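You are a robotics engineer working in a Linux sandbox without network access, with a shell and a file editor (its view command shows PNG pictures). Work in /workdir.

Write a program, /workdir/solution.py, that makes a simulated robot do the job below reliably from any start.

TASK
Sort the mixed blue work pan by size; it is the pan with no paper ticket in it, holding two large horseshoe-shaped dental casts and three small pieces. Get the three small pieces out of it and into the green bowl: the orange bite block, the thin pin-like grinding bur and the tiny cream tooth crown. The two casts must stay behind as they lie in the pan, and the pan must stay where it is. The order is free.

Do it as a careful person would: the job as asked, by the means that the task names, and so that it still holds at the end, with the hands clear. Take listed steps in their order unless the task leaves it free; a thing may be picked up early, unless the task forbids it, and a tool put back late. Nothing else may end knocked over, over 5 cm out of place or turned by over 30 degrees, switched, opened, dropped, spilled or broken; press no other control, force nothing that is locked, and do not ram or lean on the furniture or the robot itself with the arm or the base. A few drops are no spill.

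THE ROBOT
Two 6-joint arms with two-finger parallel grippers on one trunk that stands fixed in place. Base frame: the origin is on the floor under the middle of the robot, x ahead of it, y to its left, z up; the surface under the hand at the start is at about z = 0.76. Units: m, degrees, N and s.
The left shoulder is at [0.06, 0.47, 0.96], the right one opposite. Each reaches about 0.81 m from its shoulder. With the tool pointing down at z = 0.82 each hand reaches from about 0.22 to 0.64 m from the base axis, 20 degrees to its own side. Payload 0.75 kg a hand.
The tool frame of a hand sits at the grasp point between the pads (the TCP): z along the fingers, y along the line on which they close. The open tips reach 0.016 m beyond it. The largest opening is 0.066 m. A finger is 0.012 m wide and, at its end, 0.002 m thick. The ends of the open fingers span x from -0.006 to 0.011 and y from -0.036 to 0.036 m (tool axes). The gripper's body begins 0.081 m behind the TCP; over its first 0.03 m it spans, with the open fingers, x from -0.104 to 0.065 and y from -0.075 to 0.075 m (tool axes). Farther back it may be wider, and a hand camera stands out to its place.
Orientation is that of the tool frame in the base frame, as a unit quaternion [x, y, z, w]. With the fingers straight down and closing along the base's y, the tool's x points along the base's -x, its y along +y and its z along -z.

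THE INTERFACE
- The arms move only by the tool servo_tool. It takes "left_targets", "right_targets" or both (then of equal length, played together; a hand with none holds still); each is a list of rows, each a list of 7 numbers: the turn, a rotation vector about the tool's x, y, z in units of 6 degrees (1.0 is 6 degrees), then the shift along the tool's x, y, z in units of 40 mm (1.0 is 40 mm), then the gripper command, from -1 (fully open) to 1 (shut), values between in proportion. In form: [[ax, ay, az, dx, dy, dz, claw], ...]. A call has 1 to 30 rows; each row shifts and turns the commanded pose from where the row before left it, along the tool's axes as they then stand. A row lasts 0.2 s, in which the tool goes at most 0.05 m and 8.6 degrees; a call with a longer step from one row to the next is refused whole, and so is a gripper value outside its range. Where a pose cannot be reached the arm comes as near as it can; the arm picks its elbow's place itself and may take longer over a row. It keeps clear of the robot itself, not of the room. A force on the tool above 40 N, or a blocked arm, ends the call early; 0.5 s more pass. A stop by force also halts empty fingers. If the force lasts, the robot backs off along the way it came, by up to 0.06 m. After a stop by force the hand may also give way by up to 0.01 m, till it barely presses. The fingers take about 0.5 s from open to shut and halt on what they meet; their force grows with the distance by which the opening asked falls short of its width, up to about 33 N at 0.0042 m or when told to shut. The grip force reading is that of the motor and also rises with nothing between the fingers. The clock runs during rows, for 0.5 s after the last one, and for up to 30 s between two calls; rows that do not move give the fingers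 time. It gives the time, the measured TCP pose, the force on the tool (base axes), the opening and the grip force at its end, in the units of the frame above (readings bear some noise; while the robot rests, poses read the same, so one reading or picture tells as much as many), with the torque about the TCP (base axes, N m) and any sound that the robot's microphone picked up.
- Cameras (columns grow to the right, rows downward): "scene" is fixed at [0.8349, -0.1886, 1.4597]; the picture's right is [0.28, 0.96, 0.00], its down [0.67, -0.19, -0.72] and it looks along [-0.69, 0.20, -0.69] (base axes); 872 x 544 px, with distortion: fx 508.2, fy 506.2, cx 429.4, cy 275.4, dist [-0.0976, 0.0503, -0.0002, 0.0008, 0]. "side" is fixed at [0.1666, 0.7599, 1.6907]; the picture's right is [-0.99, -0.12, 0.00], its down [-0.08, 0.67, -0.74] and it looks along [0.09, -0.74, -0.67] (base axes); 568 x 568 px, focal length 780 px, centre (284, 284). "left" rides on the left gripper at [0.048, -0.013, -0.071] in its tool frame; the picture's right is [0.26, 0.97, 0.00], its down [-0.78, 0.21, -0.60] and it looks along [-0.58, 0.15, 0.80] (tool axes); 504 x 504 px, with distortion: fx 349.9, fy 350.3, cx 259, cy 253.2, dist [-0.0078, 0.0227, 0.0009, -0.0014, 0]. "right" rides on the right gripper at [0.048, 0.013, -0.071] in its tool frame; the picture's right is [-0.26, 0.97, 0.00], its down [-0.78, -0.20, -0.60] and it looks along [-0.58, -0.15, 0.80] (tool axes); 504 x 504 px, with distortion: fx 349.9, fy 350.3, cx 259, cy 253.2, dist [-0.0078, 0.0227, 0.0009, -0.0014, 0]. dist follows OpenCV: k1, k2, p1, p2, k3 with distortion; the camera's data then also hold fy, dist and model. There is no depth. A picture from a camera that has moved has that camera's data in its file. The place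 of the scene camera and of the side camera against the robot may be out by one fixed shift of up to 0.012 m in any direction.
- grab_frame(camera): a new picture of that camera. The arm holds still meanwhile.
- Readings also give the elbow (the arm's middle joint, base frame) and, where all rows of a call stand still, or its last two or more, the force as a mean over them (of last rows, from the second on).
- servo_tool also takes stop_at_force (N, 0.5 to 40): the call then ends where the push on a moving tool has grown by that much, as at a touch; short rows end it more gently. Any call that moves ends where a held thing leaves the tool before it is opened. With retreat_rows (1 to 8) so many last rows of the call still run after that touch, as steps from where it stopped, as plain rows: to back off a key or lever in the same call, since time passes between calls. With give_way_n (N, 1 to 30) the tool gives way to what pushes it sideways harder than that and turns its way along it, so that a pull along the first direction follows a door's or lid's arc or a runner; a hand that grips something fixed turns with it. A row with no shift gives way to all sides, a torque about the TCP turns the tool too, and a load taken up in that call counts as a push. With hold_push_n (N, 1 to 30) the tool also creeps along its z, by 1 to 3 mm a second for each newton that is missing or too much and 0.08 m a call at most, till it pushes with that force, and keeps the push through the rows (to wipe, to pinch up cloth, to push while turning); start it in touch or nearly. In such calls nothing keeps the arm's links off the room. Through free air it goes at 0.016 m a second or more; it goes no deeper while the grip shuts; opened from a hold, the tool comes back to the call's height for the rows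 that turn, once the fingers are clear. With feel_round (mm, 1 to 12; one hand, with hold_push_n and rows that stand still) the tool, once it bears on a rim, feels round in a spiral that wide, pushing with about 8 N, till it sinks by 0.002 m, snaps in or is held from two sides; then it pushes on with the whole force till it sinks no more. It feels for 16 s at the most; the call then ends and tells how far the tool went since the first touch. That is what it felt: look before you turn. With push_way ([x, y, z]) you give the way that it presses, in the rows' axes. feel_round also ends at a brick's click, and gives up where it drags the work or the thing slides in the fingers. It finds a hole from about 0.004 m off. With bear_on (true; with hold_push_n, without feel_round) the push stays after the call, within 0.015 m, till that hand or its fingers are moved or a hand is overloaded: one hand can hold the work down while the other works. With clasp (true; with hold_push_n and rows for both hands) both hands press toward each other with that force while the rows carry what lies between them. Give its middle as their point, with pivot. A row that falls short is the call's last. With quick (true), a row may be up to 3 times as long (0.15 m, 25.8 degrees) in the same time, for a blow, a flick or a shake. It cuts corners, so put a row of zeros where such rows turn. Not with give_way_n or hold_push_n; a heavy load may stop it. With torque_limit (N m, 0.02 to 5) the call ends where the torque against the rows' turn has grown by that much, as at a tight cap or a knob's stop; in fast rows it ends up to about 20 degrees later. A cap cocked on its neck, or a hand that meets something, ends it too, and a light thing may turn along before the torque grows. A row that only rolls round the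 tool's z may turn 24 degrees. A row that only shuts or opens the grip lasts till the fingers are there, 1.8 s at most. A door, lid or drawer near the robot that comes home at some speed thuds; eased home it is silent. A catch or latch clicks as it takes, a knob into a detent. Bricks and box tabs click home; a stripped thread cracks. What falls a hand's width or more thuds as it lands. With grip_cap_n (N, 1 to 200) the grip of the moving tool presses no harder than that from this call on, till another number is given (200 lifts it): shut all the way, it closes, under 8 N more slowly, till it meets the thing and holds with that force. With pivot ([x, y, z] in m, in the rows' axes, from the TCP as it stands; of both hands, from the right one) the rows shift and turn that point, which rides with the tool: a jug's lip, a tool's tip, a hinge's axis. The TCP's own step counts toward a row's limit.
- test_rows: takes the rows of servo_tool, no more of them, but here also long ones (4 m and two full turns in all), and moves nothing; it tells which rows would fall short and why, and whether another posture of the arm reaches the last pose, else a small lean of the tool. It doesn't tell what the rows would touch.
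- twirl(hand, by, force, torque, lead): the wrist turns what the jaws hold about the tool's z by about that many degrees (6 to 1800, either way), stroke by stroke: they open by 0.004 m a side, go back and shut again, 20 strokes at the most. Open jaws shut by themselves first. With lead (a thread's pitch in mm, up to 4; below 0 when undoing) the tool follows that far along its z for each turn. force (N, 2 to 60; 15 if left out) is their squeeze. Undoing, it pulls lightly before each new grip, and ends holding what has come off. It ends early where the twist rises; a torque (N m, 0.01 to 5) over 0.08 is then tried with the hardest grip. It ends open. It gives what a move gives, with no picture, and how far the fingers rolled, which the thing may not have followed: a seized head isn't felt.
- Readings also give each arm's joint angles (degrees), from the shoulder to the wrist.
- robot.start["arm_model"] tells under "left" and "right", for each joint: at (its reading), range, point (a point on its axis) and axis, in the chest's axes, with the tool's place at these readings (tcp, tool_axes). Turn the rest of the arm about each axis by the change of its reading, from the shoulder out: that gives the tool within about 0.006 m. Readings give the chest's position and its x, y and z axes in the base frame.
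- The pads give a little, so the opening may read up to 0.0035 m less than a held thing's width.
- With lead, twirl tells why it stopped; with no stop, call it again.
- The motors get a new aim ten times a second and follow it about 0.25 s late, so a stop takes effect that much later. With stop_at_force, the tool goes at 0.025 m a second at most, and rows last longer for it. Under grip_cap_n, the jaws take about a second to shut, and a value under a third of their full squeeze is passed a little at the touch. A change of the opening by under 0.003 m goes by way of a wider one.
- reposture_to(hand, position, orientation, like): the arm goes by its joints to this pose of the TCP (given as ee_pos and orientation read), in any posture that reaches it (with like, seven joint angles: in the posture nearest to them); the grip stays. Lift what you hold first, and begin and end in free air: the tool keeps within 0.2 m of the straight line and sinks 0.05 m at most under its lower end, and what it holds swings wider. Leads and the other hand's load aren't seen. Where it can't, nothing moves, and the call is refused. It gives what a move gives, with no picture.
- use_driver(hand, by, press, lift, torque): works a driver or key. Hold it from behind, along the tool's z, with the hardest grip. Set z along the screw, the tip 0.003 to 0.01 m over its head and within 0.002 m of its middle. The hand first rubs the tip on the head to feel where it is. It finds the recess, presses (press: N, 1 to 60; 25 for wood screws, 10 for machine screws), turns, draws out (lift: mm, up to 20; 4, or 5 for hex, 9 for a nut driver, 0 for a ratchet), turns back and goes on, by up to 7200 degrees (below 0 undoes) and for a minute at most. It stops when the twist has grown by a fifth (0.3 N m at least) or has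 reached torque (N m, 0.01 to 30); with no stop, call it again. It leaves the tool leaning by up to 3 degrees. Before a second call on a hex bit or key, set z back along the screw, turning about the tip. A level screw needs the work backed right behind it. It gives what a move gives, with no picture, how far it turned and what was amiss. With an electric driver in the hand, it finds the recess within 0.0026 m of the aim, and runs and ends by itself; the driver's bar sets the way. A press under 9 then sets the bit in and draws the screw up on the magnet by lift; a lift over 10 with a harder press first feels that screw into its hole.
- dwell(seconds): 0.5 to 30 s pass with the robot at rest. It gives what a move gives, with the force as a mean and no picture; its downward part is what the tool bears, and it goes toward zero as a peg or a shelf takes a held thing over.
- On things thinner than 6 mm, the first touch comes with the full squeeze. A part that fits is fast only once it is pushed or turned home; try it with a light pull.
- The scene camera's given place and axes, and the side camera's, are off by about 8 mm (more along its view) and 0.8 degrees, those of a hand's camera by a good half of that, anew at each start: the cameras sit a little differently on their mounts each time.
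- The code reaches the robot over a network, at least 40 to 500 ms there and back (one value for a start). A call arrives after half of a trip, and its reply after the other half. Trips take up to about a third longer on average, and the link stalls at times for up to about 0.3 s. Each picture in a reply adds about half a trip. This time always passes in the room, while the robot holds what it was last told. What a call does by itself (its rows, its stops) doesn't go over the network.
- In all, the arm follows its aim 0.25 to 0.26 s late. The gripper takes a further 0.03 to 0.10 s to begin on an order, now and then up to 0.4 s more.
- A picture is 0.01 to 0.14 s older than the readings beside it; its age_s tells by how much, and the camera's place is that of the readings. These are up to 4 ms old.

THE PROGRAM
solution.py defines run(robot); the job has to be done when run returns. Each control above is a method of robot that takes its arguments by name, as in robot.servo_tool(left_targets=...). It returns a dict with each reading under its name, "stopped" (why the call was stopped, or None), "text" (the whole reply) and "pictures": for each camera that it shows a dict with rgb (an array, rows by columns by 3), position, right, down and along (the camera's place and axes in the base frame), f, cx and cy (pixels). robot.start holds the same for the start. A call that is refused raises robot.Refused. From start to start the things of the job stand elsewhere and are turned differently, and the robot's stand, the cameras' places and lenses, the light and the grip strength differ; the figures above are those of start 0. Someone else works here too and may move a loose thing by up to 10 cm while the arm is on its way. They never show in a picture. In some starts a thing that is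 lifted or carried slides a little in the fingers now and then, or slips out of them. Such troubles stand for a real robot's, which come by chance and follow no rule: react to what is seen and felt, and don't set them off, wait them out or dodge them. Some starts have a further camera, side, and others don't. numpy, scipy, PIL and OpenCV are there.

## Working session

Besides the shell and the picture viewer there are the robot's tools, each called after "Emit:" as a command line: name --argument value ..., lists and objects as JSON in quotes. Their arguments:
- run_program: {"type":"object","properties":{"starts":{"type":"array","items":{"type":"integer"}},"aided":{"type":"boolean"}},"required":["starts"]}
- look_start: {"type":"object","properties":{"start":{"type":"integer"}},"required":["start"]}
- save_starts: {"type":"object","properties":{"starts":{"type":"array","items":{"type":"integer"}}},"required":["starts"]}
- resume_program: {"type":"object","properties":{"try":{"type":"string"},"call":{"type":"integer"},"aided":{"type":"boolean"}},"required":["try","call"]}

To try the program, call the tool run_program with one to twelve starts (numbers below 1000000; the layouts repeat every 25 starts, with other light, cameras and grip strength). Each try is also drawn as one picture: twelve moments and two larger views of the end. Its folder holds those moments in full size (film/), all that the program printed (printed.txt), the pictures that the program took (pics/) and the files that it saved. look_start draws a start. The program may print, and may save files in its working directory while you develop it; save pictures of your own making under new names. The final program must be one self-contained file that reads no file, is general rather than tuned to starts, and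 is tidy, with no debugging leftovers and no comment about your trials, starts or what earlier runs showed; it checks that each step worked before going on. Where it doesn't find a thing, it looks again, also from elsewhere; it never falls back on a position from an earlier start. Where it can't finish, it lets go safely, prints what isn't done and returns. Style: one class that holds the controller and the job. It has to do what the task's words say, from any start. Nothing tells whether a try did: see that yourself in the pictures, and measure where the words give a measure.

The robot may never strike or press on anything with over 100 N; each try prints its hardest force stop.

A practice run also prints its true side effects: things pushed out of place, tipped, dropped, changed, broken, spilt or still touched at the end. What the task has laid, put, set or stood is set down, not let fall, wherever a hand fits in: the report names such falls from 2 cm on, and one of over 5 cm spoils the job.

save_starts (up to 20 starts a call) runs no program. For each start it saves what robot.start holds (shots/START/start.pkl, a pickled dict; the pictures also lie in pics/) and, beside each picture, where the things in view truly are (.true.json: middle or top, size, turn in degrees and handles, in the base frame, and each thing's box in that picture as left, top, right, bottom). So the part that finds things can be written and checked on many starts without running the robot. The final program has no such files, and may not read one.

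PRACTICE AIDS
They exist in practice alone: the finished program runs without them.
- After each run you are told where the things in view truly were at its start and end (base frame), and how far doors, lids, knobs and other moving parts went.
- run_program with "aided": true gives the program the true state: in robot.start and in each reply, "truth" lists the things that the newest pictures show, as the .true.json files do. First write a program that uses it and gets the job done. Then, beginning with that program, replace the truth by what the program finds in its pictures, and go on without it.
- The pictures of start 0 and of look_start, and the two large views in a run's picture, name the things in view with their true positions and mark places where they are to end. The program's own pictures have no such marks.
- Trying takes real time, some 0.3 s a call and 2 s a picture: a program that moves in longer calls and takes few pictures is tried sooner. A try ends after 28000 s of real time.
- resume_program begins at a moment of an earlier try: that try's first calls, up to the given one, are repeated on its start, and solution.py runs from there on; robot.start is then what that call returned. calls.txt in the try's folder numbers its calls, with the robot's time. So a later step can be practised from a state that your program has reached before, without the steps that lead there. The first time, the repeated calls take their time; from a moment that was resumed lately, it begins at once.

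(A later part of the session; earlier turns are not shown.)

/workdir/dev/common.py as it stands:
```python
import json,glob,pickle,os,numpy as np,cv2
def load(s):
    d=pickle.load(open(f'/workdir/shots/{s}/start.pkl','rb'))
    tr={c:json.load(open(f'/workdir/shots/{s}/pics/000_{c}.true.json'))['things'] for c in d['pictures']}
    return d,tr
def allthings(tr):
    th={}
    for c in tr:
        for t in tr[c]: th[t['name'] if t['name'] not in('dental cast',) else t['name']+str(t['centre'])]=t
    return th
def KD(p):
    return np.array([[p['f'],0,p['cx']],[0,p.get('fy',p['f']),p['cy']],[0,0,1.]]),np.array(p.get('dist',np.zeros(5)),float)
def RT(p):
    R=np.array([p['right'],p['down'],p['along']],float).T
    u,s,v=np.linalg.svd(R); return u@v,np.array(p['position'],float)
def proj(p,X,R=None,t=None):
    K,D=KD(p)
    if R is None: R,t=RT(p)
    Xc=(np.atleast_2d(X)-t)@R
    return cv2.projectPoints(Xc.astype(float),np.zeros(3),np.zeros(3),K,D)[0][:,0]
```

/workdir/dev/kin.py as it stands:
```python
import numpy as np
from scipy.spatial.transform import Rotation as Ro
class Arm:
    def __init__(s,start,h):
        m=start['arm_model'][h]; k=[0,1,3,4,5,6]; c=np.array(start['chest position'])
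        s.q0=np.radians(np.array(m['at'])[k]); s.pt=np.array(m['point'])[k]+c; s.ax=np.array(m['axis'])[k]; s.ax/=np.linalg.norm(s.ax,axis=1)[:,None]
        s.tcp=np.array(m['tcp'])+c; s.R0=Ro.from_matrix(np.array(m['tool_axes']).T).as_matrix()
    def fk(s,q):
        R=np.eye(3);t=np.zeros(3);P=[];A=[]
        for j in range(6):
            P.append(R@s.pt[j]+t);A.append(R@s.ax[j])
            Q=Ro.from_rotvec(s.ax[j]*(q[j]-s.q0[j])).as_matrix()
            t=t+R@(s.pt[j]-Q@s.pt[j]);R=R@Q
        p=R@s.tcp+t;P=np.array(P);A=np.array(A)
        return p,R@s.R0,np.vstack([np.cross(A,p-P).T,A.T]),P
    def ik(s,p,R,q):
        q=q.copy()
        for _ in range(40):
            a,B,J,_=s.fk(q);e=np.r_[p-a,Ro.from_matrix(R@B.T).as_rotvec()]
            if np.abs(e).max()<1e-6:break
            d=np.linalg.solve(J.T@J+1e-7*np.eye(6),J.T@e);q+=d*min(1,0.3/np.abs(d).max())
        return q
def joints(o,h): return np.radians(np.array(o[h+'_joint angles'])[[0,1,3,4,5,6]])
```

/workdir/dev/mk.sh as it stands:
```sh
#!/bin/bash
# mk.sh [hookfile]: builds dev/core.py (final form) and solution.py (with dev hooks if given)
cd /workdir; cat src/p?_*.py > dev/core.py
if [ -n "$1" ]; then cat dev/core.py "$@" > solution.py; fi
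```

```bash
cd /workdir; export OMP_NUM_THREADS=1; grep -h -B1 "GO False" runs/022_*/trace.txt | grep " mv " | cut -c1-130; grep -c "PICK.*False" runs/022_*/trace.txt; python dev/lampchk.py runs/022_start61 runs/022_start84; dev/mk.sh; cp dev/core.py solution.py; grep -n -E "open\(|pickle|truth|import " solution.py; grep -n -i -E "trial|start [0-9]|earlier|debug|TODO" solution.py; md5sum solution.py; ls runs/022_start61 runs/022_start61/pics | head -20; head -5 runs/022_start61/calls.txt | cut -c1-200
```

```text
114 176.5   mv l put/go z106.8 err [ 1.5 -3.2  1.3] rot1.0 F [ 11 -16  -2] w 0.0002
138 235.3   mv l put/go z108.8 err [ 1.1  2.2  3.4] rot0.3 F [ 11 -17  -2] w 0.0
165 296.6   mv l put/go z107.7 err [ 1.1 -0.6  2.5] rot0.4 F [ 11 -17  -2] w 0.0002
104 172.2   mv r put/go z106.2 err [ 1.1 -1.6  1.1] rot0.1 F [ -9 -10  -1] w 0.0
141 276.0   mv r put/go z105.9 err [-0.3 -1.2  0.8] rot0.6 F [ -9 -11  -1] w 0.0
167 338.6   mv r put/go z103.7 err [-0.9 -0.5 -1.4] rot0.3 F [-8 -9  0] w 0.0001
111 189.0   mv l put/go z108.2 err [ 0.1  0.4  1.9] rot0.8 F [ 10 -17  -2] w 0.0001
141 260.5   mv l put/go z111.7 err [ 2.2 -2.5  5.2] rot1.1 F [ 10 -18  -3] w 0.0001
166 323.6   mv l put/go z110.5 err [-0.3  0.9  3.6] rot0.7 F [ 11 -17  -3] w 0.0
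113 220.7   mv l put/go z109.8 err [-0.1  1.1  3.0] rot0.9 F [ 10 -13  -5] w 0.0
140 290.9   mv l put/go z111.0 err [ 0.1 -0.3  4.7] rot0.7 F [ 10 -15  -3] w 0.0
174 387.6   mv r put/go z103.6 err [-1.2 -1.6 -1.9] rot0.5 F [-10 -23  -2] w 0.0003
197 453.4   mv r put/go z111.0 err [ 98.0 -48.9   5.1] rot4.6 F [-13 -15  -3] w 0.0
runs/022_start61/trace.txt:0
runs/022_start77/trace.txt:1
runs/022_start84/trace.txt:0
runs/022_start85/trace.txt:0
022_start61 {'l:search_pan': (32, 52), 'l:pick': (22, 56), 'l:put': (38, 111)}
022_start84 {'l:park': (48, 1), 'l:search_pan': (42, 49), 'l:pick': (26, 53), 'l:put': (43, 30)}
2:from collections import namedtuple
3:from functools import reduce
4:from itertools import product
5:from types import SimpleNamespace
7:import cv2
8:import numpy as np
9:from scipy.spatial.transform import Rotation
749585933396fe6ad0876846e7936ee7  solution.py
runs/022_start61:
calls.txt
film
film.png
log.pkl
pics
printed.txt
solution.py
trace.txt

runs/022_start61/pics:
000_left.json
000_left.png
000_right.json
000_right.png
000_scene.json
000_scene.png
000_side.json
000_side.png
006_scene.json
1 2.6 s servo_tool
2 4.9 s servo_tool
3 7.5 s servo_tool
4 10.6 s servo_tool
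5 10.7 s grab_frame
```

Emit:
run_program --starts '[203,211,212,214,210,221,1013,1026,1042,1072,5027,5048]'

```text
start 203: the program ran to its end; ended at 839 s after 548 calls; force stops 2, the hardest at 40 N; side effects: none; picture: runs/023_start203/film.png
truly, at the start (base frame, m): bite block middle [0.456, -0.06, 0.769], turned -90.0 degrees; green mixing bowl middle [0.312, -0.02, 0.803], turned -90.0 degrees; grinding bur middle [0.442, -0.005, 0.764], turned -90.0 degrees; porcelain crown middle [0.455, 0.04, 0.768], turned -90.0 degrees; dental cast middle [0.425, -0.179, 0.777], turned 61.0 degrees; dental cast middle [0.489, -0.125, 0.777], turned -79.0 degrees; lamp head middle [0.473, 0.14, 1.257], turned to -0.0 degrees (shut 0.0, open 35.0); lamp button middle [0.457, 0.1, 1.302], slid to -0.0 (shut 0.0, open 0.003); blue work pan middle [0.455, -0.06, 0.797], turned 0.0 degrees; paper tissue middle [0.595, -0.142, 0.768]; blue spatula middle [0.608, -0.155, 0.771], turned 26.0 degrees; paper tissue middle [0.62, -0.157, 0.769]; glass slab middle [0.622, -0.148, 0.763], turned -97.0 degrees; locking tweezers leaf middle [0.518, -0.355, 0.768], turned to 4.5 degrees (shut 0.0, open 4.0); locking tweezers middle [0.514, -0.352, 0.761], turned 89.0 degrees; stirring stick middle [0.64, -0.287, 0.82], turned -1.0 degrees
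truly, at the end (base frame, m): bite block middle [0.308, 0.011, 0.772], turned -80.0 degrees; green mixing bowl middle [0.307, 0.012, 0.803], turned -68.0 degrees; porcelain crown middle [0.308, 0.014, 0.783], turned -90.0 degrees; dental cast middle [0.425, -0.176, 0.777], turned 61.0 degrees; dental cast middle [0.489, -0.122, 0.777], turned -79.0 degrees; locking tweezers leaf middle [0.518, -0.355, 0.768], turned to 4.5 degrees (shut 0.0, open 4.0); syringe cap middle [0.515, 0.266, 0.767], turned 90.0 degrees; locking tweezers middle [0.514, -0.352, 0.761], turned 89.0 degrees; powder jar lid middle [0.538, -0.444, 0.84], turned to 128.0 degrees (shut 0.0, open 170.0); tweezers slide lock middle [0.517, -0.414, 0.765], slid to 0.0 (shut 0.0, open 0.08); stone die middle [0.533, 0.4, 0.773], turned -70.0 degrees; glaze syringe middle [0.516, 0.215, 0.767], turned 90.0 degrees; powder spoon middle [0.558, -0.424, 0.819], turned -81.0 degrees; pink flask lid middle [0.438, -0.643, 0.975], turned -90.0 degrees; porcelain powder jar middle [0.556, -0.41, 0.79], turned -160.0 degrees; pink flask middle [0.438, -0.643, 0.866], turned -90.0 degrees
truly, parts that move: lamp head turns from 0 (shut) to 35 (open) degrees: -0 at the start, -0 to -0 on the way, -0 at the end; lamp button slides from 0 (shut) to 3 (open) mm: -0 at the start, -0 to -0 on the way, -0 at the end; locking tweezers leaf turns from 0 (shut) to 4 (open) degrees: 4.5 at the start, 4.5 to 4.5 on the way, 4.5 at the end; syringe plunger slides from 0 (shut) to 45 (open) mm: -0 at the start, -0 to -0 on the way, -0 at the end; ceramic-tipped tweezers leaf turns from 0 (shut) to 4 (open) degrees: 4.5 at the start, 4.5 to 4.5 on the way, 4.5 at the end; powder jar lid turns from 0 (shut) to 170 (open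) degrees: 128 at the start, 128 to 128 on the way, 128 at the end; tweezers slide lock slides from 0 (shut) to 80 (open) mm: 0 at the start, 0 to 0 on the way, 0 at the end
All three pieces are in the bowl.

start 211: the program ran to its end; ended at 199 s after 126 calls; force stops 0; side effects: none; picture: runs/023_start211/film.png
truly, at the start (base frame, m): bite block middle [0.406, 0.04, 0.769], turned -90.0 degrees; green mixing bowl middle [0.262, 0.08, 0.803], turned -90.0 degrees; grinding bur middle [0.392, 0.095, 0.764], turned -90.0 degrees; porcelain crown middle [0.405, 0.14, 0.768], turned -90.0 degrees; dental cast middle [0.375, -0.079, 0.777], turned 61.0 degrees; dental cast middle [0.439, -0.025, 0.777], turned -79.0 degrees; lamp head middle [0.423, 0.24, 1.257], turned to -0.0 degrees (shut 0.0, open 35.0); blue work pan middle [0.405, 0.04, 0.797], turned 0.0 degrees; blue spatula middle [0.558, -0.055, 0.771], turned 26.0 degrees; paper tissue middle [0.545, -0.042, 0.768]; stirring stick middle [0.59, -0.187, 0.82], turned -1.0 degrees; paper tissue middle [0.57, -0.058, 0.769]; locking tweezers leaf middle [0.468, -0.255, 0.768], turned to 4.5 degrees (shut 0.0, open 4.0); stirring stick middle [0.59, -0.199, 0.819], turned 2.0 degrees; glass slab middle [0.572, -0.048, 0.763], turned -97.0 degrees; locking tweezers middle [0.464, -0.252, 0.761], turned 89.0 degrees
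truly, at the end (base frame, m): bite block middle [0.268, 0.085, 0.776], turned -88.0 degrees; green mixing bowl middle [0.262, 0.08, 0.803], turned -90.0 degrees; grinding bur middle [0.257, 0.079, 0.765], turned -112.0 degrees; porcelain crown middle [0.256, 0.086, 0.769], turned -90.0 degrees; dental cast middle [0.374, -0.077, 0.777], turned 61.0 degrees; dental cast middle [0.439, -0.024, 0.777], turned -79.0 degrees; pink flask lid middle [0.388, -0.543, 0.975], turned -90.0 degrees; pink flask middle [0.388, -0.543, 0.866], turned -90.0 degrees; powder jar lid middle [0.488, -0.344, 0.84], turned to 128.0 degrees (shut 0.0, open 170.0); tweezers slide lock middle [0.467, -0.315, 0.765], slid to 0.0 (shut 0.0, open 0.08); glaze syringe middle [0.466, 0.313, 0.767], turned 91.0 degrees; orange lid middle [0.497, -0.463, 0.889], turned -90.0 degrees; locking tweezers leaf middle [0.468, -0.255, 0.768], turned to 4.5 degrees (shut 0.0, open 4.0); powder spoon middle [0.508, -0.324, 0.819], turned -81.0 degrees; locking tweezers middle [0.464, -0.252, 0.761], turned 89.0 degrees; ceramic-tipped tweezers leaf middle [0.485, 0.312, 0.767], turned to 4.5 degrees (shut 0.0, open 4.0)
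truly, parts that move: lamp head turns from 0 (shut) to 35 (open) degrees: -0 at the start, -0 to -0 on the way, -0 at the end; locking tweezers leaf turns from 0 (shut) to 4 (open) degrees: 4.5 at the start, 4.5 to 4.5 on the way, 4.5 at the end; syringe plunger slides from 0 (shut) to 45 (open) mm: -0 at the start, -0 to -0 on the way, -0 at the end; ceramic-tipped tweezers leaf turns from 0 (shut) to 4 (open) degrees: 4.5 at the start, 4.5 to 4.5 on the way, 4.5 at the end; powder jar lid turns from 0 (shut) to 170 (open) degrees: 128 at the start, 128 to 128 on the way, 128 at the end; tweezers slide lock slides from 0 (shut) to 80 (open) mm: 0 at the start, 0 to 0 on the way, 0 at the end
All three pieces are in the bowl.

start 212: the program ran to its end; ended at 217 s after 116 calls; force stops 0; side effects: none; picture: runs/023_start212/film.png
truly, at the start (base frame, m): bite block middle [0.386, -0.33, 0.769], turned -135.0 degrees; green mixing bowl middle [0.313, -0.199, 0.803], turned -135.0 degrees; grinding bur middle [0.415, -0.281, 0.764], turned -135.0 degrees; porcelain crown middle [0.456, -0.258, 0.768], turned -135.0 degrees; dental cast middle [0.28, -0.391, 0.777], turned 16.0 degrees; dental cast middle [0.363, -0.399, 0.777], turned -124.0 degrees; lamp head middle [0.539, -0.2, 1.257], turned to -0.0 degrees (shut 0.0, open 35.0); blue work pan middle [0.385, -0.329, 0.797], turned -45.0 degrees; stirring stick middle [0.356, -0.62, 0.82], turned -46.0 degrees; blue spatula middle [0.426, -0.504, 0.771], turned -19.0 degrees; stirring stick middle [0.347, -0.629, 0.819], turned -43.0 degrees; paper tissue middle [0.427, -0.486, 0.768]; paper tissue middle [0.433, -0.514, 0.769]; glass slab middle [0.441, -0.509, 0.763],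 turned -142.0 degrees; powder jar lid middle [0.173, -0.659, 0.84], turned to 128.0 degrees (shut 0.0, open 170.0); locking tweezers leaf middle [0.222, -0.581, 0.768], turned to 4.5 degrees (shut 0.0, open 4.0)
truly, at the end (base frame, m): bite block middle [0.313, -0.201, 0.777], turned -135.0 degrees; green mixing bowl middle [0.313, -0.199, 0.803], turned -135.0 degrees; dental cast middle [0.277, -0.394, 0.777], turned 16.0 degrees; dental cast middle [0.361, -0.401, 0.777], turned -124.0 degrees; blue work pan middle [0.383, -0.331, 0.797], turned -45.0 degrees; locking tweezers leaf middle [0.222, -0.581, 0.768], turned to 4.5 degrees (shut 0.0, open 4.0); locking tweezers middle [0.221, -0.577, 0.761], turned 44.0 degrees; blue spatula middle [0.426, -0.504, 0.771], turned -19.0 degrees; paper tissue middle [0.427, -0.486, 0.768]; paper tissue middle [0.433, -0.514, 0.769]; glass slab middle [0.441, -0.509, 0.763], turned -142.0 degrees; stirring stick middle [0.356, -0.62, 0.82], turned -46.0 degrees; powder jar lid middle [0.173, -0.659, 0.84], turned to 128.0 degrees (shut 0.0, open 170.0); stirring stick middle [0.347, -0.629, 0.819], turned -43.0 degrees; powder spoon middle [0.201, -0.659, 0.819], turned -126.0 degrees; porcelain powder jar middle [0.209, -0.648, 0.79], turned 155.0 degrees
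truly, parts that move: lamp head turns from 0 (shut) to 35 (open) degrees: -0 at the start, -0 to -0 on the way, -0 at the end; powder jar lid turns from 0 (shut) to 170 (open) degrees: 128 at the start, 128 to 128 on the way, 128 at the end; locking tweezers leaf turns from 0 (shut) to 4 (open) degrees: 4.5 at the start, 4.5 to 4.5 on the way, 4.5 at the end; syringe plunger slides from 0 (shut) to 45 (open) mm: -0 at the start, -0 to -0 on the way, -0 at the end; ceramic-tipped tweezers leaf turns from 0 (shut) to 4 (open) degrees: 4.5 at the start, 4.5 to 4.5 on the way, 4.5 at the end
All three pieces are in the bowl.

start 214: the program ran to its end; ended at 210 s after 125 calls; force stops 0; side effects: none; picture: runs/023_start214/film.png
truly, at the start (base frame, m): bite block middle [0.406, -0.01, 0.769], turned -90.0 degrees; green mixing bowl middle [0.262, 0.03, 0.803], turned -90.0 degrees; grinding bur middle [0.392, 0.045, 0.764], turned -90.0 degrees; porcelain crown middle [0.405, 0.09, 0.768], turned -90.0 degrees; dental cast middle [0.375, -0.129, 0.777], turned 61.0 degrees; dental cast middle [0.439, -0.075, 0.777], turned -79.0 degrees; lamp head middle [0.423, 0.19, 1.257], turned to -0.0 degrees (shut 0.0, open 35.0); lamp button middle [0.407, 0.15, 1.302], slid to -0.0 (shut 0.0, open 0.003); blue work pan middle [0.405, -0.01, 0.797], turned 0.0 degrees; lid middle [0.509, 0.222, 0.82], turned -115.0 degrees; syringe plunger middle [0.468, 0.185, 0.767], slid to -0.0 (shut 0.0, open 0.045); blue spatula middle [0.558, -0.105, 0.771], turned 26.0 degrees; paper tissue middle [0.545, -0.092, 0.768]; locking tweezers leaf middle [0.468, -0.305, 0.768], turned to 4.5 degrees (shut 0.0, open 4.0); upper lamp arm middle [0.524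, 0.397, 1.281], turned to -0.0 degrees (shut 0.0, open 45.0); locking tweezers middle [0.464, -0.302, 0.761], turned 89.0 degrees
truly, at the end (base frame, m): bite block middle [0.263, 0.027, 0.778], turned -94.0 degrees; green mixing bowl middle [0.262, 0.03, 0.803], turned -90.0 degrees; grinding bur middle [0.259, 0.029, 0.765], turned -90.0 degrees; porcelain crown middle [0.257, 0.035, 0.769], turned -34.0 degrees; dental cast middle [0.375, -0.129, 0.777], turned 61.0 degrees; dental cast middle [0.439, -0.075, 0.777], turned -79.0 degrees; powder jar lid middle [0.488, -0.394, 0.84], turned to 128.0 degrees (shut 0.0, open 170.0); syringe cap middle [0.464, 0.314, 0.767], turned 92.0 degrees; locking tweezers leaf middle [0.468, -0.305, 0.768], turned to 4.5 degrees (shut 0.0, open 4.0); tweezers slide lock middle [0.467, -0.364, 0.765], slid to 0.0 (shut 0.0, open 0.08); glaze syringe middle [0.466, 0.263, 0.767], turned 92.0 degrees; locking tweezers middle [0.464, -0.302, 0.761], turned 89.0 degrees; powder spoon middle [0.508, -0.374, 0.819], turned -81.0 degrees; pink flask middle [0.388, -0.593, 0.866], turned -90.0 degrees; ceramic-tipped tweezers leaf middle [0.485, 0.262, 0.767], turned to 4.5 degrees (shut 0.0, open 4.0); ceramic-tipped tweezers middle [0.489, 0.258, 0.761], turned -90.0 degrees
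truly, parts that move: lamp head turns from 0 (shut) to 35 (open) degrees: -0 at the start, -0 to -0 on the way, -0 at the end; lamp button slides from 0 (shut) to 3 (open) mm: -0 at the start, -0 to -0 on the way, -0 at the end; syringe plunger slides from 0 (shut) to 45 (open) mm: -0 at the start, -0 to -0 on the way, -0 at the end; locking tweezers leaf turns from 0 (shut) to 4 (open) degrees: 4.5 at the start, 4.5 to 4.5 on the way, 4.5 at the end; upper lamp arm turns from 0 (shut) to 45 (open) degrees: -0 at the start, -0 to -0 on the way, -0 at the end; ceramic-tipped tweezers leaf turns from 0 (shut) to 4 (open) degrees: 4.5 at the start, 4.5 to 4.5 on the way, 4.5 at the end; powder jar lid turns from 0 (shut) to 170 (open) degrees: 128 at the start, 128 to 128 on the way, 128 at the end; tweezers slide lock slides from 0 (shut) to 80 (open) mm: 0 at the start, 0 to 0 on the way, 0 at the end
All three pieces are in the bowl.

start 210: the program ran to its end; ended at 256 s after 140 calls; force stops 0; side effects: none; picture: runs/023_start210/film.png
truly, at the start (base frame, m): bite block middle [0.456, -0.01, 0.769], turned -90.0 degrees; green mixing bowl middle [0.312, 0.03, 0.803], turned -90.0 degrees; grinding bur middle [0.442, 0.045, 0.764], turned -90.0 degrees; porcelain crown middle [0.455, 0.09, 0.768], turned -90.0 degrees; dental cast middle [0.425, -0.129, 0.777], turned 61.0 degrees; dental cast middle [0.489, -0.075, 0.777], turned -79.0 degrees; lamp head middle [0.476, 0.188, 1.257], turned to 0.1 degrees (shut 0.0, open 35.0); lamp button middle [0.46, 0.148, 1.303], slid to -0.0 (shut 0.0, open 0.003); blue work pan middle [0.455, -0.01, 0.797], turned 0.0 degrees; lid middle [0.559, 0.222, 0.82], turned -115.0 degrees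; syringe plunger middle [0.518, 0.185, 0.767], slid to -0.0 (shut 0.0, open 0.045); paper tissue middle [0.595, -0.092, 0.768]; blue spatula middle [0.608, -0.105, 0.771], turned 26.0 degrees; glaze syringe middle [0.516, 0.263, 0.767], turned 91.0 degrees; thinner bottle middle [0.559, 0.222, 0.792], turned -115.0 degrees; locking tweezers leaf middle [0.518, -0.305, 0.768], turned to 4.5 degrees (shut 0.0, open 4.0)
truly, at the end (base frame, m): bite block middle [0.313, 0.029, 0.778], turned -92.0 degrees; green mixing bowl middle [0.312, 0.03, 0.803], turned -90.0 degrees; grinding bur middle [0.321, 0.028, 0.765], turned -89.0 degrees; porcelain crown middle [0.31, 0.036, 0.769], turned -144.0 degrees; dental cast middle [0.426, -0.133, 0.777], turned 61.0 degrees; dental cast middle [0.49, -0.08, 0.777], turned -79.0 degrees; pink flask lid middle [0.438, -0.593, 0.975], turned -90.0 degrees; powder jar lid middle [0.538, -0.394, 0.84], turned to 128.0 degrees (shut 0.0, open 170.0); syringe cap middle [0.514, 0.314, 0.767], turned 91.0 degrees; pink flask middle [0.438, -0.593, 0.866], turned -90.0 degrees; tweezers slide lock middle [0.517, -0.365, 0.765], slid to 0.0 (shut 0.0, open 0.08); locking tweezers leaf middle [0.518, -0.305, 0.768], turned to 4.5 degrees (shut 0.0, open 4.0); glaze syringe middle [0.516, 0.263, 0.767], turned 91.0 degrees; locking tweezers middle [0.514, -0.302, 0.761], turned 89.0 degrees; powder spoon middle [0.558, -0.374, 0.819], turned -81.0 degrees; ceramic-tipped tweezers leaf middle [0.535, 0.262, 0.767], turned to 4.5 degrees (shut 0.0, open 4.0)
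truly, parts that move: lamp head turns from 0 (shut) to 35 (open) degrees: 0.1 at the start, 0.1 to 0.1 on the way, 0.1 at the end; lamp button slides from 0 (shut) to 3 (open) mm: -0 at the start, -0 to -0 on the way, -0 at the end; syringe plunger slides from 0 (shut) to 45 (open) mm: -0 at the start, -0 to -0 on the way, -0 at the end; locking tweezers leaf turns from 0 (shut) to 4 (open) degrees: 4.5 at the start, 4.5 to 4.5 on the way, 4.5 at the end; ceramic-tipped tweezers leaf turns from 0 (shut) to 4 (open) degrees: 4.5 at the start, 4.5 to 4.5 on the way, 4.5 at the end; powder jar lid turns from 0 (shut) to 170 (open) degrees: 128 at the start, 128 to 128 on the way, 128 at the end; tweezers slide lock slides from 0 (shut) to 80 (open) mm: 0 at the start, 0 to 0 on the way, 0 at the end
All three pieces are in the bowl.

start 221: the program ran to its end; ended at 229 s after 129 calls; force stops 0; side effects: none; picture: runs/023_start221/film.png
truly, at the start (base frame, m): bite block middle [0.456, -0.01, 0.769], turned -90.0 degrees; green mixing bowl middle [0.312, 0.03, 0.803], turned -90.0 degrees; grinding bur middle [0.442, 0.045, 0.764], turned -90.0 degrees; porcelain crown middle [0.455, 0.09, 0.768], turned -90.0 degrees; dental cast middle [0.425, -0.129, 0.777], turned 61.0 degrees; dental cast middle [0.489, -0.075, 0.777], turned -79.0 degrees; lamp head middle [0.473, 0.19, 1.257], turned to -0.0 degrees (shut 0.0, open 35.0); lamp button middle [0.457, 0.15, 1.302], slid to -0.0 (shut 0.0, open 0.003); blue work pan middle [0.455, -0.01, 0.797], turned 0.0 degrees; lid middle [0.559, 0.222, 0.82], turned -115.0 degrees; syringe plunger middle [0.518, 0.185, 0.767], slid to -0.0 (shut 0.0, open 0.045); upper lamp arm middle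 [0.574, 0.397, 1.281], turned to -0.0 degrees (shut 0.0, open 45.0); glaze syringe middle [0.516, 0.263, 0.767], turned 91.0 degrees; thinner bottle middle [0.559, 0.222, 0.792], turned -115.0 degrees; ceramic-tipped tweezers leaf middle [0.535, 0.262, 0.767], turned to 4.5 degrees (shut 0.0, open 4.0); ceramic-tipped tweezers middle [0.539, 0.258, 0.761], turned -90.0 degrees
truly, at the end (base frame, m): bite block middle [0.324, 0.031, 0.772], turned -83.0 degrees; green mixing bowl middle [0.312, 0.03, 0.803], turned -90.0 degrees; grinding bur middle [0.319, 0.034, 0.765], turned -47.0 degrees; porcelain crown middle [0.305, 0.036, 0.769], turned -87.0 degrees; dental cast middle [0.426, -0.134, 0.777], turned 61.0 degrees; dental cast middle [0.491, -0.08, 0.777], turned -79.0 degrees; pink flask lid middle [0.438, -0.593, 0.975], turned -90.0 degrees; powder jar lid middle [0.538, -0.394, 0.84], turned to 128.0 degrees (shut 0.0, open 170.0); pink flask middle [0.438, -0.593, 0.866], turned -90.0 degrees; tweezers slide lock middle [0.517, -0.365, 0.765], slid to 0.0 (shut 0.0, open 0.08); locking tweezers leaf middle [0.518, -0.305, 0.768], turned to 4.5 degrees (shut 0.0, open 4.0); locking tweezers middle [0.514, -0.302, 0.761], turned 89.0 degrees; syringe cap middle [0.514, 0.314, 0.767], turned 91.0 degrees; powder spoon middle [0.558, -0.374, 0.819], turned -81.0 degrees; glaze syringe middle [0.516, 0.263, 0.767], turned 91.0 degrees; porcelain powder jar middle [0.556, -0.36, 0.79], turned -160.0 degrees
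truly, parts that move: lamp head turns from 0 (shut) to 35 (open) degrees: -0 at the start, -0 to -0 on the way, -0 at the end; lamp button slides from 0 (shut) to 3 (open) mm: -0 at the start, -0 to -0 on the way, -0 at the end; syringe plunger slides from 0 (shut) to 45 (open) mm: -0 at the start, -0 to -0 on the way, -0 at the end; upper lamp arm turns from 0 (shut) to 45 (open) degrees: -0 at the start, -0 to -0 on the way, -0 at the end; ceramic-tipped tweezers leaf turns from 0 (shut) to 4 (open) degrees: 4.5 at the start, 4.5 to 4.5 on the way, 4.5 at the end; powder jar lid turns from 0 (shut) to 170 (open) degrees: 128 at the start, 128 to 128 on the way, 128 at the end; locking tweezers leaf turns from 0 (shut) to 4 (open) degrees: 4.5 at the start, 4.5 to 4.5 on the way, 4.5 at the end; tweezers slide lock slides from 0 (shut) to 80 (open) mm: 0 at the start, 0 to 0 on the way, 0 at the end
All three pieces are in the bowl.

start 1013: the program ran to its end; ended at 250 s after 141 calls; force stops 0; side effects: none; picture: runs/023_start1013/film.png
truly, at the start (base frame, m): bite block middle [0.456, -0.06, 0.769], turned -90.0 degrees; green mixing bowl middle [0.312, -0.02, 0.803], turned -90.0 degrees; grinding bur middle [0.442, -0.005, 0.764], turned -90.0 degrees; porcelain crown middle [0.455, 0.04, 0.768], turned -90.0 degrees; dental cast middle [0.425, -0.179, 0.777], turned 61.0 degrees; dental cast middle [0.489, -0.125, 0.777], turned -79.0 degrees; lamp head middle [0.473, 0.14, 1.257], turned to -0.0 degrees (shut 0.0, open 35.0); lamp button middle [0.457, 0.1, 1.302], slid to -0.0 (shut 0.0, open 0.003); blue work pan middle [0.455, -0.06, 0.797], turned 0.0 degrees; upper lamp arm middle [0.574, 0.347, 1.281], turned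 to -0.0 degrees (shut 0.0, open 45.0); lid middle [0.559, 0.172, 0.82], turned -115.0 degrees; syringe plunger middle [0.518, 0.135, 0.767], slid to -0.0 (shut 0.0, open 0.045); glaze syringe middle [0.516, 0.213, 0.767], turned 92.0 degrees; thinner bottle middle [0.559, 0.172, 0.792], turned -115.0 degrees
truly, at the end (base frame, m): bite block middle [0.311, -0.015, 0.778], turned -90.0 degrees; green mixing bowl middle [0.312, -0.02, 0.803], turned -90.0 degrees; dental cast middle [0.425, -0.178, 0.777], turned 61.0 degrees; dental cast middle [0.489, -0.124, 0.777], turned -79.0 degrees; locking tweezers leaf middle [0.518, -0.355, 0.768], turned to 4.5 degrees (shut 0.0, open 4.0); syringe cap middle [0.514, 0.264, 0.767], turned 92.0 degrees; locking tweezers middle [0.514, -0.352, 0.761], turned 89.0 degrees; powder jar lid middle [0.538, -0.444, 0.84], turned to 128.0 degrees (shut 0.0, open 170.0); tweezers slide lock middle [0.517, -0.414, 0.765], slid to 0.0 (shut 0.0, open 0.08); stone die middle [0.533, 0.4, 0.773], turned -70.0 degrees; glaze syringe middle [0.516, 0.213, 0.767], turned 92.0 degrees; powder spoon middle [0.558, -0.424, 0.819], turned -81.0 degrees; porcelain powder jar middle [0.556, -0.41, 0.79], turned -160.0 degrees; ceramic-tipped tweezers leaf middle [0.535, 0.212, 0.767], turned to 4.5 degrees (shut 0.0, open 4.0); ceramic-tipped tweezers middle [0.539, 0.208, 0.761], turned -90.0 degrees; pink flask middle [0.438, -0.643, 0.866], turned -90.0 degrees
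truly, parts that move: lamp head turns from 0 (shut) to 35 (open) degrees: -0 at the start, -0 to -0 on the way, -0 at the end; lamp button slides from 0 (shut) to 3 (open) mm: -0 at the start, -0 to -0 on the way, -0 at the end; upper lamp arm turns from 0 (shut) to 45 (open) degrees: -0 at the start, -0 to -0 on the way, -0 at the end; syringe plunger slides from 0 (shut) to 45 (open) mm: -0 at the start, -0 to -0 on the way, -0 at the end; ceramic-tipped tweezers leaf turns from 0 (shut) to 4 (open) degrees: 4.5 at the start, 4.5 to 4.5 on the way, 4.5 at the end; locking tweezers leaf turns from 0 (shut) to 4 (open) degrees: 4.5 at the start, 4.5 to 4.5 on the way, 4.5 at the end; powder jar lid turns from 0 (shut) to 170 (open) degrees: 128 at the start, 128 to 128 on the way, 128 at the end; tweezers slide lock slides from 0 (shut) to 80 (open) mm: 0 at the start, 0 to 0 on the way, 0 at the end
All three pieces are in the bowl.

start 1026: the program ran to its end; ended at 208 s after 121 calls; force stops 0; side effects: none; picture: runs/023_start1026/film.png
truly, at the start (base frame, m): bite block middle [0.406, 0.04, 0.769], turned -90.0 degrees; green mixing bowl middle [0.262, 0.08, 0.803], turned -90.0 degrees; grinding bur middle [0.392, 0.095, 0.764], turned -90.0 degrees; porcelain crown middle [0.405, 0.14, 0.768], turned -90.0 degrees; dental cast middle [0.375, -0.079, 0.777], turned 61.0 degrees; dental cast middle [0.439, -0.025, 0.777], turned -79.0 degrees; lamp head middle [0.423, 0.24, 1.257], turned to -0.0 degrees (shut 0.0, open 35.0); lamp button middle [0.407, 0.2, 1.302], slid to -0.0 (shut 0.0, open 0.003); blue work pan middle [0.405, 0.04, 0.797], turned 0.0 degrees; blue spatula middle [0.558, -0.055, 0.771], turned 26.0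 degrees; paper tissue middle [0.545, -0.042, 0.768]; locking tweezers leaf middle [0.468, -0.255, 0.768], turned to 4.5 degrees (shut 0.0, open 4.0); stirring stick middle [0.59, -0.187, 0.82], turned -1.0 degrees; stirring stick middle [0.59, -0.199, 0.819], turned 2.0 degrees; locking tweezers middle [0.464, -0.252, 0.761], turned 89.0 degrees; paper tissue middle [0.57, -0.057, 0.769]
truly, at the end (base frame, m): bite block middle [0.269, 0.082, 0.776], turned -82.0 degrees; green mixing bowl middle [0.262, 0.08, 0.803], turned -90.0 degrees; grinding bur middle [0.258, 0.079, 0.765], turned -91.0 degrees; porcelain crown middle [0.256, 0.086, 0.769], turned -90.0 degrees; dental cast middle [0.376, -0.082, 0.777], turned 61.0 degrees; dental cast middle [0.44, -0.028, 0.777], turned -79.0 degrees; pink flask lid middle [0.388, -0.543, 0.975], turned -90.0 degrees; pink flask middle [0.388, -0.543, 0.866], turned -90.0 degrees; powder jar lid middle [0.488, -0.344, 0.84], turned to 128.0 degrees (shut 0.0, open 170.0); syringe cap middle [0.464, 0.364, 0.767], turned 92.0 degrees; glaze syringe middle [0.466, 0.313, 0.767], turned 92.0 degrees; tweezers slide lock middle [0.467, -0.314, 0.765], slid to 0.0 (shut 0.0, open 0.08); orange lid middle [0.497, -0.463, 0.889], turned -90.0 degrees; locking tweezers leaf middle [0.468, -0.255, 0.768], turned to 4.5 degrees (shut 0.0, open 4.0); ceramic-tipped tweezers leaf middle [0.485, 0.312, 0.767], turned to 4.5 degrees (shut 0.0, open 4.0); lid middle [0.509, 0.272, 0.82], turned -115.0 degrees
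truly, parts that move: lamp head turns from 0 (shut) to 35 (open) degrees: -0 at the start, -0 to -0 on the way, -0 at the end; lamp button slides from 0 (shut) to 3 (open) mm: -0 at the start, -0 to -0 on the way, -0 at the end; locking tweezers leaf turns from 0 (shut) to 4 (open) degrees: 4.5 at the start, 4.5 to 4.5 on the way, 4.5 at the end; syringe plunger slides from 0 (shut) to 45 (open) mm: -0 at the start, -0 to -0 on the way, -0 at the end; ceramic-tipped tweezers leaf turns from 0 (shut) to 4 (open) degrees: 4.5 at the start, 4.5 to 4.5 on the way, 4.5 at the end; powder jar lid turns from 0 (shut) to 170 (open) degrees: 128 at the start, 128 to 128 on the way, 128 at the end; tweezers slide lock slides from 0 (shut) to 80 (open) mm: 0 at the start, 0 to 0 on the way, 0 at the end
All three pieces are in the bowl.

start 1042: the program ran to its end; ended at 259 s after 141 calls; force stops 0; side effects: none; picture: runs/023_start1042/film.png
truly, at the start (base frame, m): bite block middle [0.406, -0.01, 0.769], turned -90.0 degrees; green mixing bowl middle [0.262, 0.03, 0.803], turned -90.0 degrees; grinding bur middle [0.392, 0.045, 0.764], turned -90.0 degrees; porcelain crown middle [0.405, 0.09, 0.768], turned -90.0 degrees; dental cast middle [0.375, -0.129, 0.777], turned 61.0 degrees; dental cast middle [0.439, -0.075, 0.777], turned -79.0 degrees; lamp head middle [0.423, 0.19, 1.257], turned to -0.0 degrees (shut 0.0, open 35.0); lamp button middle [0.407, 0.15, 1.302], slid to -0.0 (shut 0.0, open 0.003); blue work pan middle [0.405, -0.01, 0.797], turned 0.0 degrees; blue spatula middle [0.558, -0.105, 0.771], turned 26.0 degrees; paper tissue middle [0.545, -0.092, 0.768]; paper tissue middle [0.57, -0.108, 0.769]; stirring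 stick middle [0.59, -0.237, 0.82], turned -1.0 degrees; glass slab middle [0.572, -0.098, 0.763], turned -97.0 degrees; locking tweezers leaf middle [0.468, -0.305, 0.768], turned to 4.5 degrees (shut 0.0, open 4.0); stirring stick middle [0.59, -0.249, 0.819], turned 2.0 degrees
truly, at the end (base frame, m): bite block middle [0.263, 0.03, 0.777], turned -86.0 degrees; green mixing bowl middle [0.262, 0.03, 0.803], turned -90.0 degrees; grinding bur middle [0.258, 0.028, 0.765], turned -113.0 degrees; dental cast middle [0.373, -0.128, 0.777], turned 61.0 degrees; dental cast middle [0.437, -0.073, 0.777], turned -79.0 degrees; powder jar lid middle [0.488, -0.394, 0.84], turned to 128.0 degrees (shut 0.0, open 170.0); syringe cap middle [0.464, 0.314, 0.767], turned 91.0 degrees; locking tweezers leaf middle [0.468, -0.305, 0.768], turned to 4.5 degrees (shut 0.0, open 4.0); tweezers slide lock middle [0.467, -0.365, 0.765], slid to 0.0 (shut 0.0, open 0.08); pink flask lid middle [0.388, -0.593, 0.975], turned -90.0 degrees; glaze syringe middle [0.466, 0.263, 0.767], turned 91.0 degrees; locking tweezers middle [0.464, -0.302, 0.761], turned 89.0 degrees; pink flask middle [0.388, -0.593, 0.866], turned -90.0 degrees; powder spoon middle [0.508, -0.374, 0.819], turned -81.0 degrees; ceramic-tipped tweezers leaf middle [0.485, 0.262, 0.767], turned to 4.5 degrees (shut 0.0, open 4.0); ceramic-tipped tweezers middle [0.489, 0.258, 0.761], turned -90.0 degrees
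truly, parts that move: lamp head turns from 0 (shut) to 35 (open) degrees: -0 at the start, -0 to -0 on the way, -0 at the end; lamp button slides from 0 (shut) to 3 (open) mm: -0 at the start, -0 to -0 on the way, -0 at the end; locking tweezers leaf turns from 0 (shut) to 4 (open) degrees: 4.5 at the start, 4.5 to 4.5 on the way, 4.5 at the end; syringe plunger slides from 0 (shut) to 45 (open) mm: -0 at the start, -0 to -0 on the way, -0 at the end; ceramic-tipped tweezers leaf turns from 0 (shut) to 4 (open) degrees: 4.5 at the start, 4.5 to 4.5 on the way, 4.5 at the end; powder jar lid turns from 0 (shut) to 170 (open) degrees: 128 at the start, 128 to 128 on the way, 128 at the end; tweezers slide lock slides from 0 (shut) to 80 (open) mm: 0 at the start, 0 to 0 on the way, 0 at the end
All three pieces are in the bowl.

start 1072: the program ran to its end; ended at 238 s after 124 calls; force stops 0; side effects: none; picture: runs/023_start1072/film.png
truly, at the start (base frame, m): bite block middle [0.456, -0.01, 0.769], turned -90.0 degrees; green mixing bowl middle [0.312, 0.03, 0.803], turned -90.0 degrees; grinding bur middle [0.442, 0.045, 0.764], turned -90.0 degrees; porcelain crown middle [0.455, 0.09, 0.768], turned -90.0 degrees; dental cast middle [0.425, -0.129, 0.777], turned 61.0 degrees; dental cast middle [0.489, -0.075, 0.777], turned -79.0 degrees; lamp head middle [0.473, 0.19, 1.257], turned to -0.0 degrees (shut 0.0, open 35.0); lamp button middle [0.457, 0.15, 1.302], slid to -0.0 (shut 0.0, open 0.003); blue work pan middle [0.455, -0.01, 0.797], turned 0.0 degrees; lid middle [0.559, 0.222, 0.82], turned -115.0 degrees; paper tissue middle [0.595, -0.092, 0.768]; blue spatula middle [0.608, -0.105, 0.771], turned 26.0 degrees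; syringe plunger middle [0.518, 0.185, 0.767], slid to -0.0 (shut 0.0, open 0.045); glaze syringe middle [0.516, 0.263, 0.767], turned 92.0 degrees; paper tissue middle [0.62, -0.107, 0.769]; locking tweezers leaf middle [0.518, -0.305, 0.768], turned to 4.5 degrees (shut 0.0, open 4.0)
truly, at the end (base frame, m): bite block middle [0.308, 0.03, 0.776], turned -76.0 degrees; green mixing bowl middle [0.312, 0.03, 0.803], turned -90.0 degrees; grinding bur middle [0.313, 0.035, 0.765], turned -56.0 degrees; porcelain crown middle [0.302, 0.042, 0.769], turned -125.0 degrees; dental cast middle [0.426, -0.133, 0.777], turned 61.0 degrees; dental cast middle [0.491, -0.08, 0.777], turned -79.0 degrees; pink flask lid middle [0.438, -0.593, 0.975], turned -90.0 degrees; powder jar lid middle [0.538, -0.394, 0.84], turned to 128.0 degrees (shut 0.0, open 170.0); syringe cap middle [0.514, 0.314, 0.767], turned 92.0 degrees; pink flask middle [0.438, -0.593, 0.866], turned -90.0 degrees; locking tweezers leaf middle [0.518, -0.305, 0.768], turned to 4.5 degrees (shut 0.0, open 4.0); tweezers slide lock middle [0.517, -0.364, 0.765], slid to 0.0 (shut 0.0, open 0.08); locking tweezers middle [0.514, -0.302, 0.761], turned 89.0 degrees; glaze syringe middle [0.516, 0.263, 0.767], turned 92.0 degrees; powder spoon middle [0.558, -0.374, 0.819], turned -81.0 degrees; ceramic-tipped tweezers leaf middle [0.535, 0.262, 0.767], turned to 4.5 degrees (shut 0.0, open 4.0)
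truly, parts that move: lamp head turns from 0 (shut) to 35 (open) degrees: -0 at the start, -0 to -0 on the way, -0 at the end; lamp button slides from 0 (shut) to 3 (open) mm: -0 at the start, -0 to -0 on the way, -0 at the end; syringe plunger slides from 0 (shut) to 45 (open) mm: -0 at the start, -0 to -0 on the way, -0 at the end; locking tweezers leaf turns from 0 (shut) to 4 (open) degrees: 4.5 at the start, 4.5 to 4.5 on the way, 4.5 at the end; ceramic-tipped tweezers leaf turns from 0 (shut) to 4 (open) degrees: 4.5 at the start, 4.5 to 4.5 on the way, 4.5 at the end; powder jar lid turns from 0 (shut) to 170 (open) degrees: 128 at the start, 128 to 128 on the way, 128 at the end; tweezers slide lock slides from 0 (shut) to 80 (open) mm: 0 at the start, 0 to 0 on the way, 0 at the end
All three pieces are in the bowl.

start 5027: the program ran to its end; ended at 213 s after 120 calls; force stops 0; side effects: none; picture: runs/023_start5027/film.png
truly, at the start (base frame, m): bite block middle [0.386, -0.33, 0.769], turned -135.0 degrees; green mixing bowl middle [0.313, -0.199, 0.803], turned -135.0 degrees; grinding bur middle [0.415, -0.281, 0.764], turned -135.0 degrees; porcelain crown middle [0.456, -0.258, 0.768], turned -135.0 degrees; dental cast middle [0.28, -0.391, 0.777], turned 16.0 degrees; dental cast middle [0.363, -0.399, 0.777], turned -124.0 degrees; blue work pan middle [0.385, -0.329, 0.797], turned -45.0 degrees; blue spatula middle [0.426, -0.504, 0.771], turned -19.0 degrees; paper tissue middle [0.427, -0.486, 0.768]; paper tissue middle [0.433, -0.514, 0.769]; glass slab middle [0.441, -0.509, 0.763], turned -142.0 degrees; stirring stick middle [0.356, -0.62, 0.82], turned -46.0 degrees; lamp head middle [0.539,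 -0.2, 1.257], turned to -0.0 degrees (shut 0.0, open 35.0); stirring stick middle [0.347, -0.629, 0.819], turned -43.0 degrees; stain brush middle [0.573, -0.392, 0.783], turned -59.0 degrees; palette lid middle [0.611, -0.373, 0.773], turned -138.0 degrees
truly, at the end (base frame, m): bite block middle [0.313, -0.201, 0.776], turned -132.0 degrees; green mixing bowl middle [0.313, -0.199, 0.803], turned -135.0 degrees; porcelain crown middle [0.295, -0.209, 0.769], turned 27.0 degrees; dental cast middle [0.28, -0.392, 0.777], turned 16.0 degrees; dental cast middle [0.364, -0.4, 0.777], turned -124.0 degrees; blue work pan middle [0.386, -0.33, 0.797], turned -45.0 degrees; locking tweezers leaf middle [0.222, -0.581, 0.768], turned to 4.5 degrees (shut 0.0, open 4.0); locking tweezers middle [0.221, -0.577, 0.761], turned 44.0 degrees; blue spatula middle [0.426, -0.504, 0.771], turned -19.0 degrees; paper tissue middle [0.427, -0.486, 0.768]; paper tissue middle [0.433, -0.514, 0.769]; glass slab middle [0.441, -0.509, 0.763], turned -142.0 degrees; stirring stick middle [0.356, -0.62, 0.82], turned -46.0 degrees; tweezers slide lock middle [0.178, -0.623, 0.765], slid to 0.0 (shut 0.0, open 0.08); stirring stick middle [0.347, -0.629, 0.819], turned -43.0 degrees; powder jar lid middle [0.173, -0.659, 0.84], turned to 128.0 degrees (shut 0.0, open 170.0)
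truly, parts that move: lamp head turns from 0 (shut) to 35 (open) degrees: -0 at the start, -0 to -0 on the way, -0 at the end; locking tweezers leaf turns from 0 (shut) to 4 (open) degrees: 4.5 at the start, 4.5 to 4.5 on the way, 4.5 at the end; tweezers slide lock slides from 0 (shut) to 80 (open) mm: 0 at the start, 0 to 0 on the way, 0 at the end; syringe plunger slides from 0 (shut) to 45 (open) mm: -0 at the start, -0 to -0 on the way, -0 at the end; ceramic-tipped tweezers leaf turns from 0 (shut) to 4 (open) degrees: 4.5 at the start, 4.5 to 4.5 on the way, 4.5 at the end; powder jar lid turns from 0 (shut) to 170 (open) degrees: 128 at the start, 128 to 128 on the way, 128 at the end
All three pieces are in the bowl.

start 5048: the program ran to its end; ended at 295 s after 139 calls; force stops 0; side effects: none; picture: runs/023_start5048/film.png
truly, at the start (base frame, m): bite block middle [0.456, -0.01, 0.769], turned -90.0 degrees; green mixing bowl middle [0.312, 0.03, 0.803], turned -90.0 degrees; grinding bur middle [0.442, 0.045, 0.764], turned -90.0 degrees; porcelain crown middle [0.455, 0.09, 0.768], turned -90.0 degrees; dental cast middle [0.425, -0.129, 0.777], turned 61.0 degrees; dental cast middle [0.489, -0.075, 0.777], turned -79.0 degrees; lamp head middle [0.473, 0.19, 1.257], turned to -0.0 degrees (shut 0.0, open 35.0); lamp button middle [0.457, 0.15, 1.302], slid to -0.0 (shut 0.0, open 0.003); blue work pan middle [0.455, -0.01, 0.797], turned 0.0 degrees; lid middle [0.559, 0.222, 0.82], turned -115.0 degrees; upper lamp arm middle [0.574, 0.397, 1.281], turned to -0.0 degrees (shut 0.0, open 45.0)
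truly, at the end (base frame, m): bite block middle [0.31, 0.033, 0.778], turned -96.0 degrees; green mixing bowl middle [0.312, 0.03, 0.803], turned -90.0 degrees; dental cast middle [0.426, -0.135, 0.777], turned 61.0 degrees; dental cast middle [0.491, -0.082, 0.777], turned -79.0 degrees; pink flask lid middle [0.438, -0.593, 0.975], turned -90.0 degrees; powder jar lid middle [0.538, -0.394, 0.84], turned to 128.0 degrees (shut 0.0, open 170.0); pink flask middle [0.438, -0.593, 0.866], turned -90.0 degrees; tweezers slide lock middle [0.517, -0.365, 0.765], slid to 0.0 (shut 0.0, open 0.08); locking tweezers leaf middle [0.518, -0.305, 0.768], turned to 4.5 degrees (shut 0.0, open 4.0); syringe cap middle [0.514, 0.314, 0.767], turned 91.0 degrees; locking tweezers middle [0.514, -0.302, 0.761], turned 89.0 degrees; glaze syringe middle [0.516, 0.263, 0.767], turned 91.0 degrees; powder spoon middle [0.558, -0.374, 0.819], turned -81.0 degrees; porcelain powder jar middle [0.556, -0.36, 0.79], turned -160.0 degrees; orange lid middle [0.547, -0.513, 0.889], turned -90.0 degrees; ceramic-tipped tweezers leaf middle [0.535, 0.262, 0.767], turned to 4.5 degrees (shut 0.0, open 4.0)
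truly, parts that move: lamp head turns from 0 (shut) to 35 (open) degrees: -0 at the start, -0 to -0 on the way, -0 at the end; lamp button slides from 0 (shut) to 3 (open) mm: -0 at the start, -0 to -0 on the way, -0 at the end; upper lamp arm turns from 0 (shut) to 45 (open) degrees: -0 at the start, -0 to -0 on the way, -0 at the end; syringe plunger slides from 0 (shut) to 45 (open) mm: -0 at the start, -0 to -0 on the way, -0 at the end; ceramic-tipped tweezers leaf turns from 0 (shut) to 4 (open) degrees: 4.5 at the start, 4.5 to 4.5 on the way, 4.5 at the end; locking tweezers leaf turns from 0 (shut) to 4 (open) degrees: 4.5 at the start, 4.5 to 4.5 on the way, 4.5 at the end; powder jar lid turns from 0 (shut) to 170 (open) degrees: 128 at the start, 128 to 128 on the way, 128 at the end; tweezers slide lock slides from 0 (shut) to 80 (open) mm: 0 at the start, 0 to 0 on the way, 0 at the end
All three pieces are in the bowl.
```

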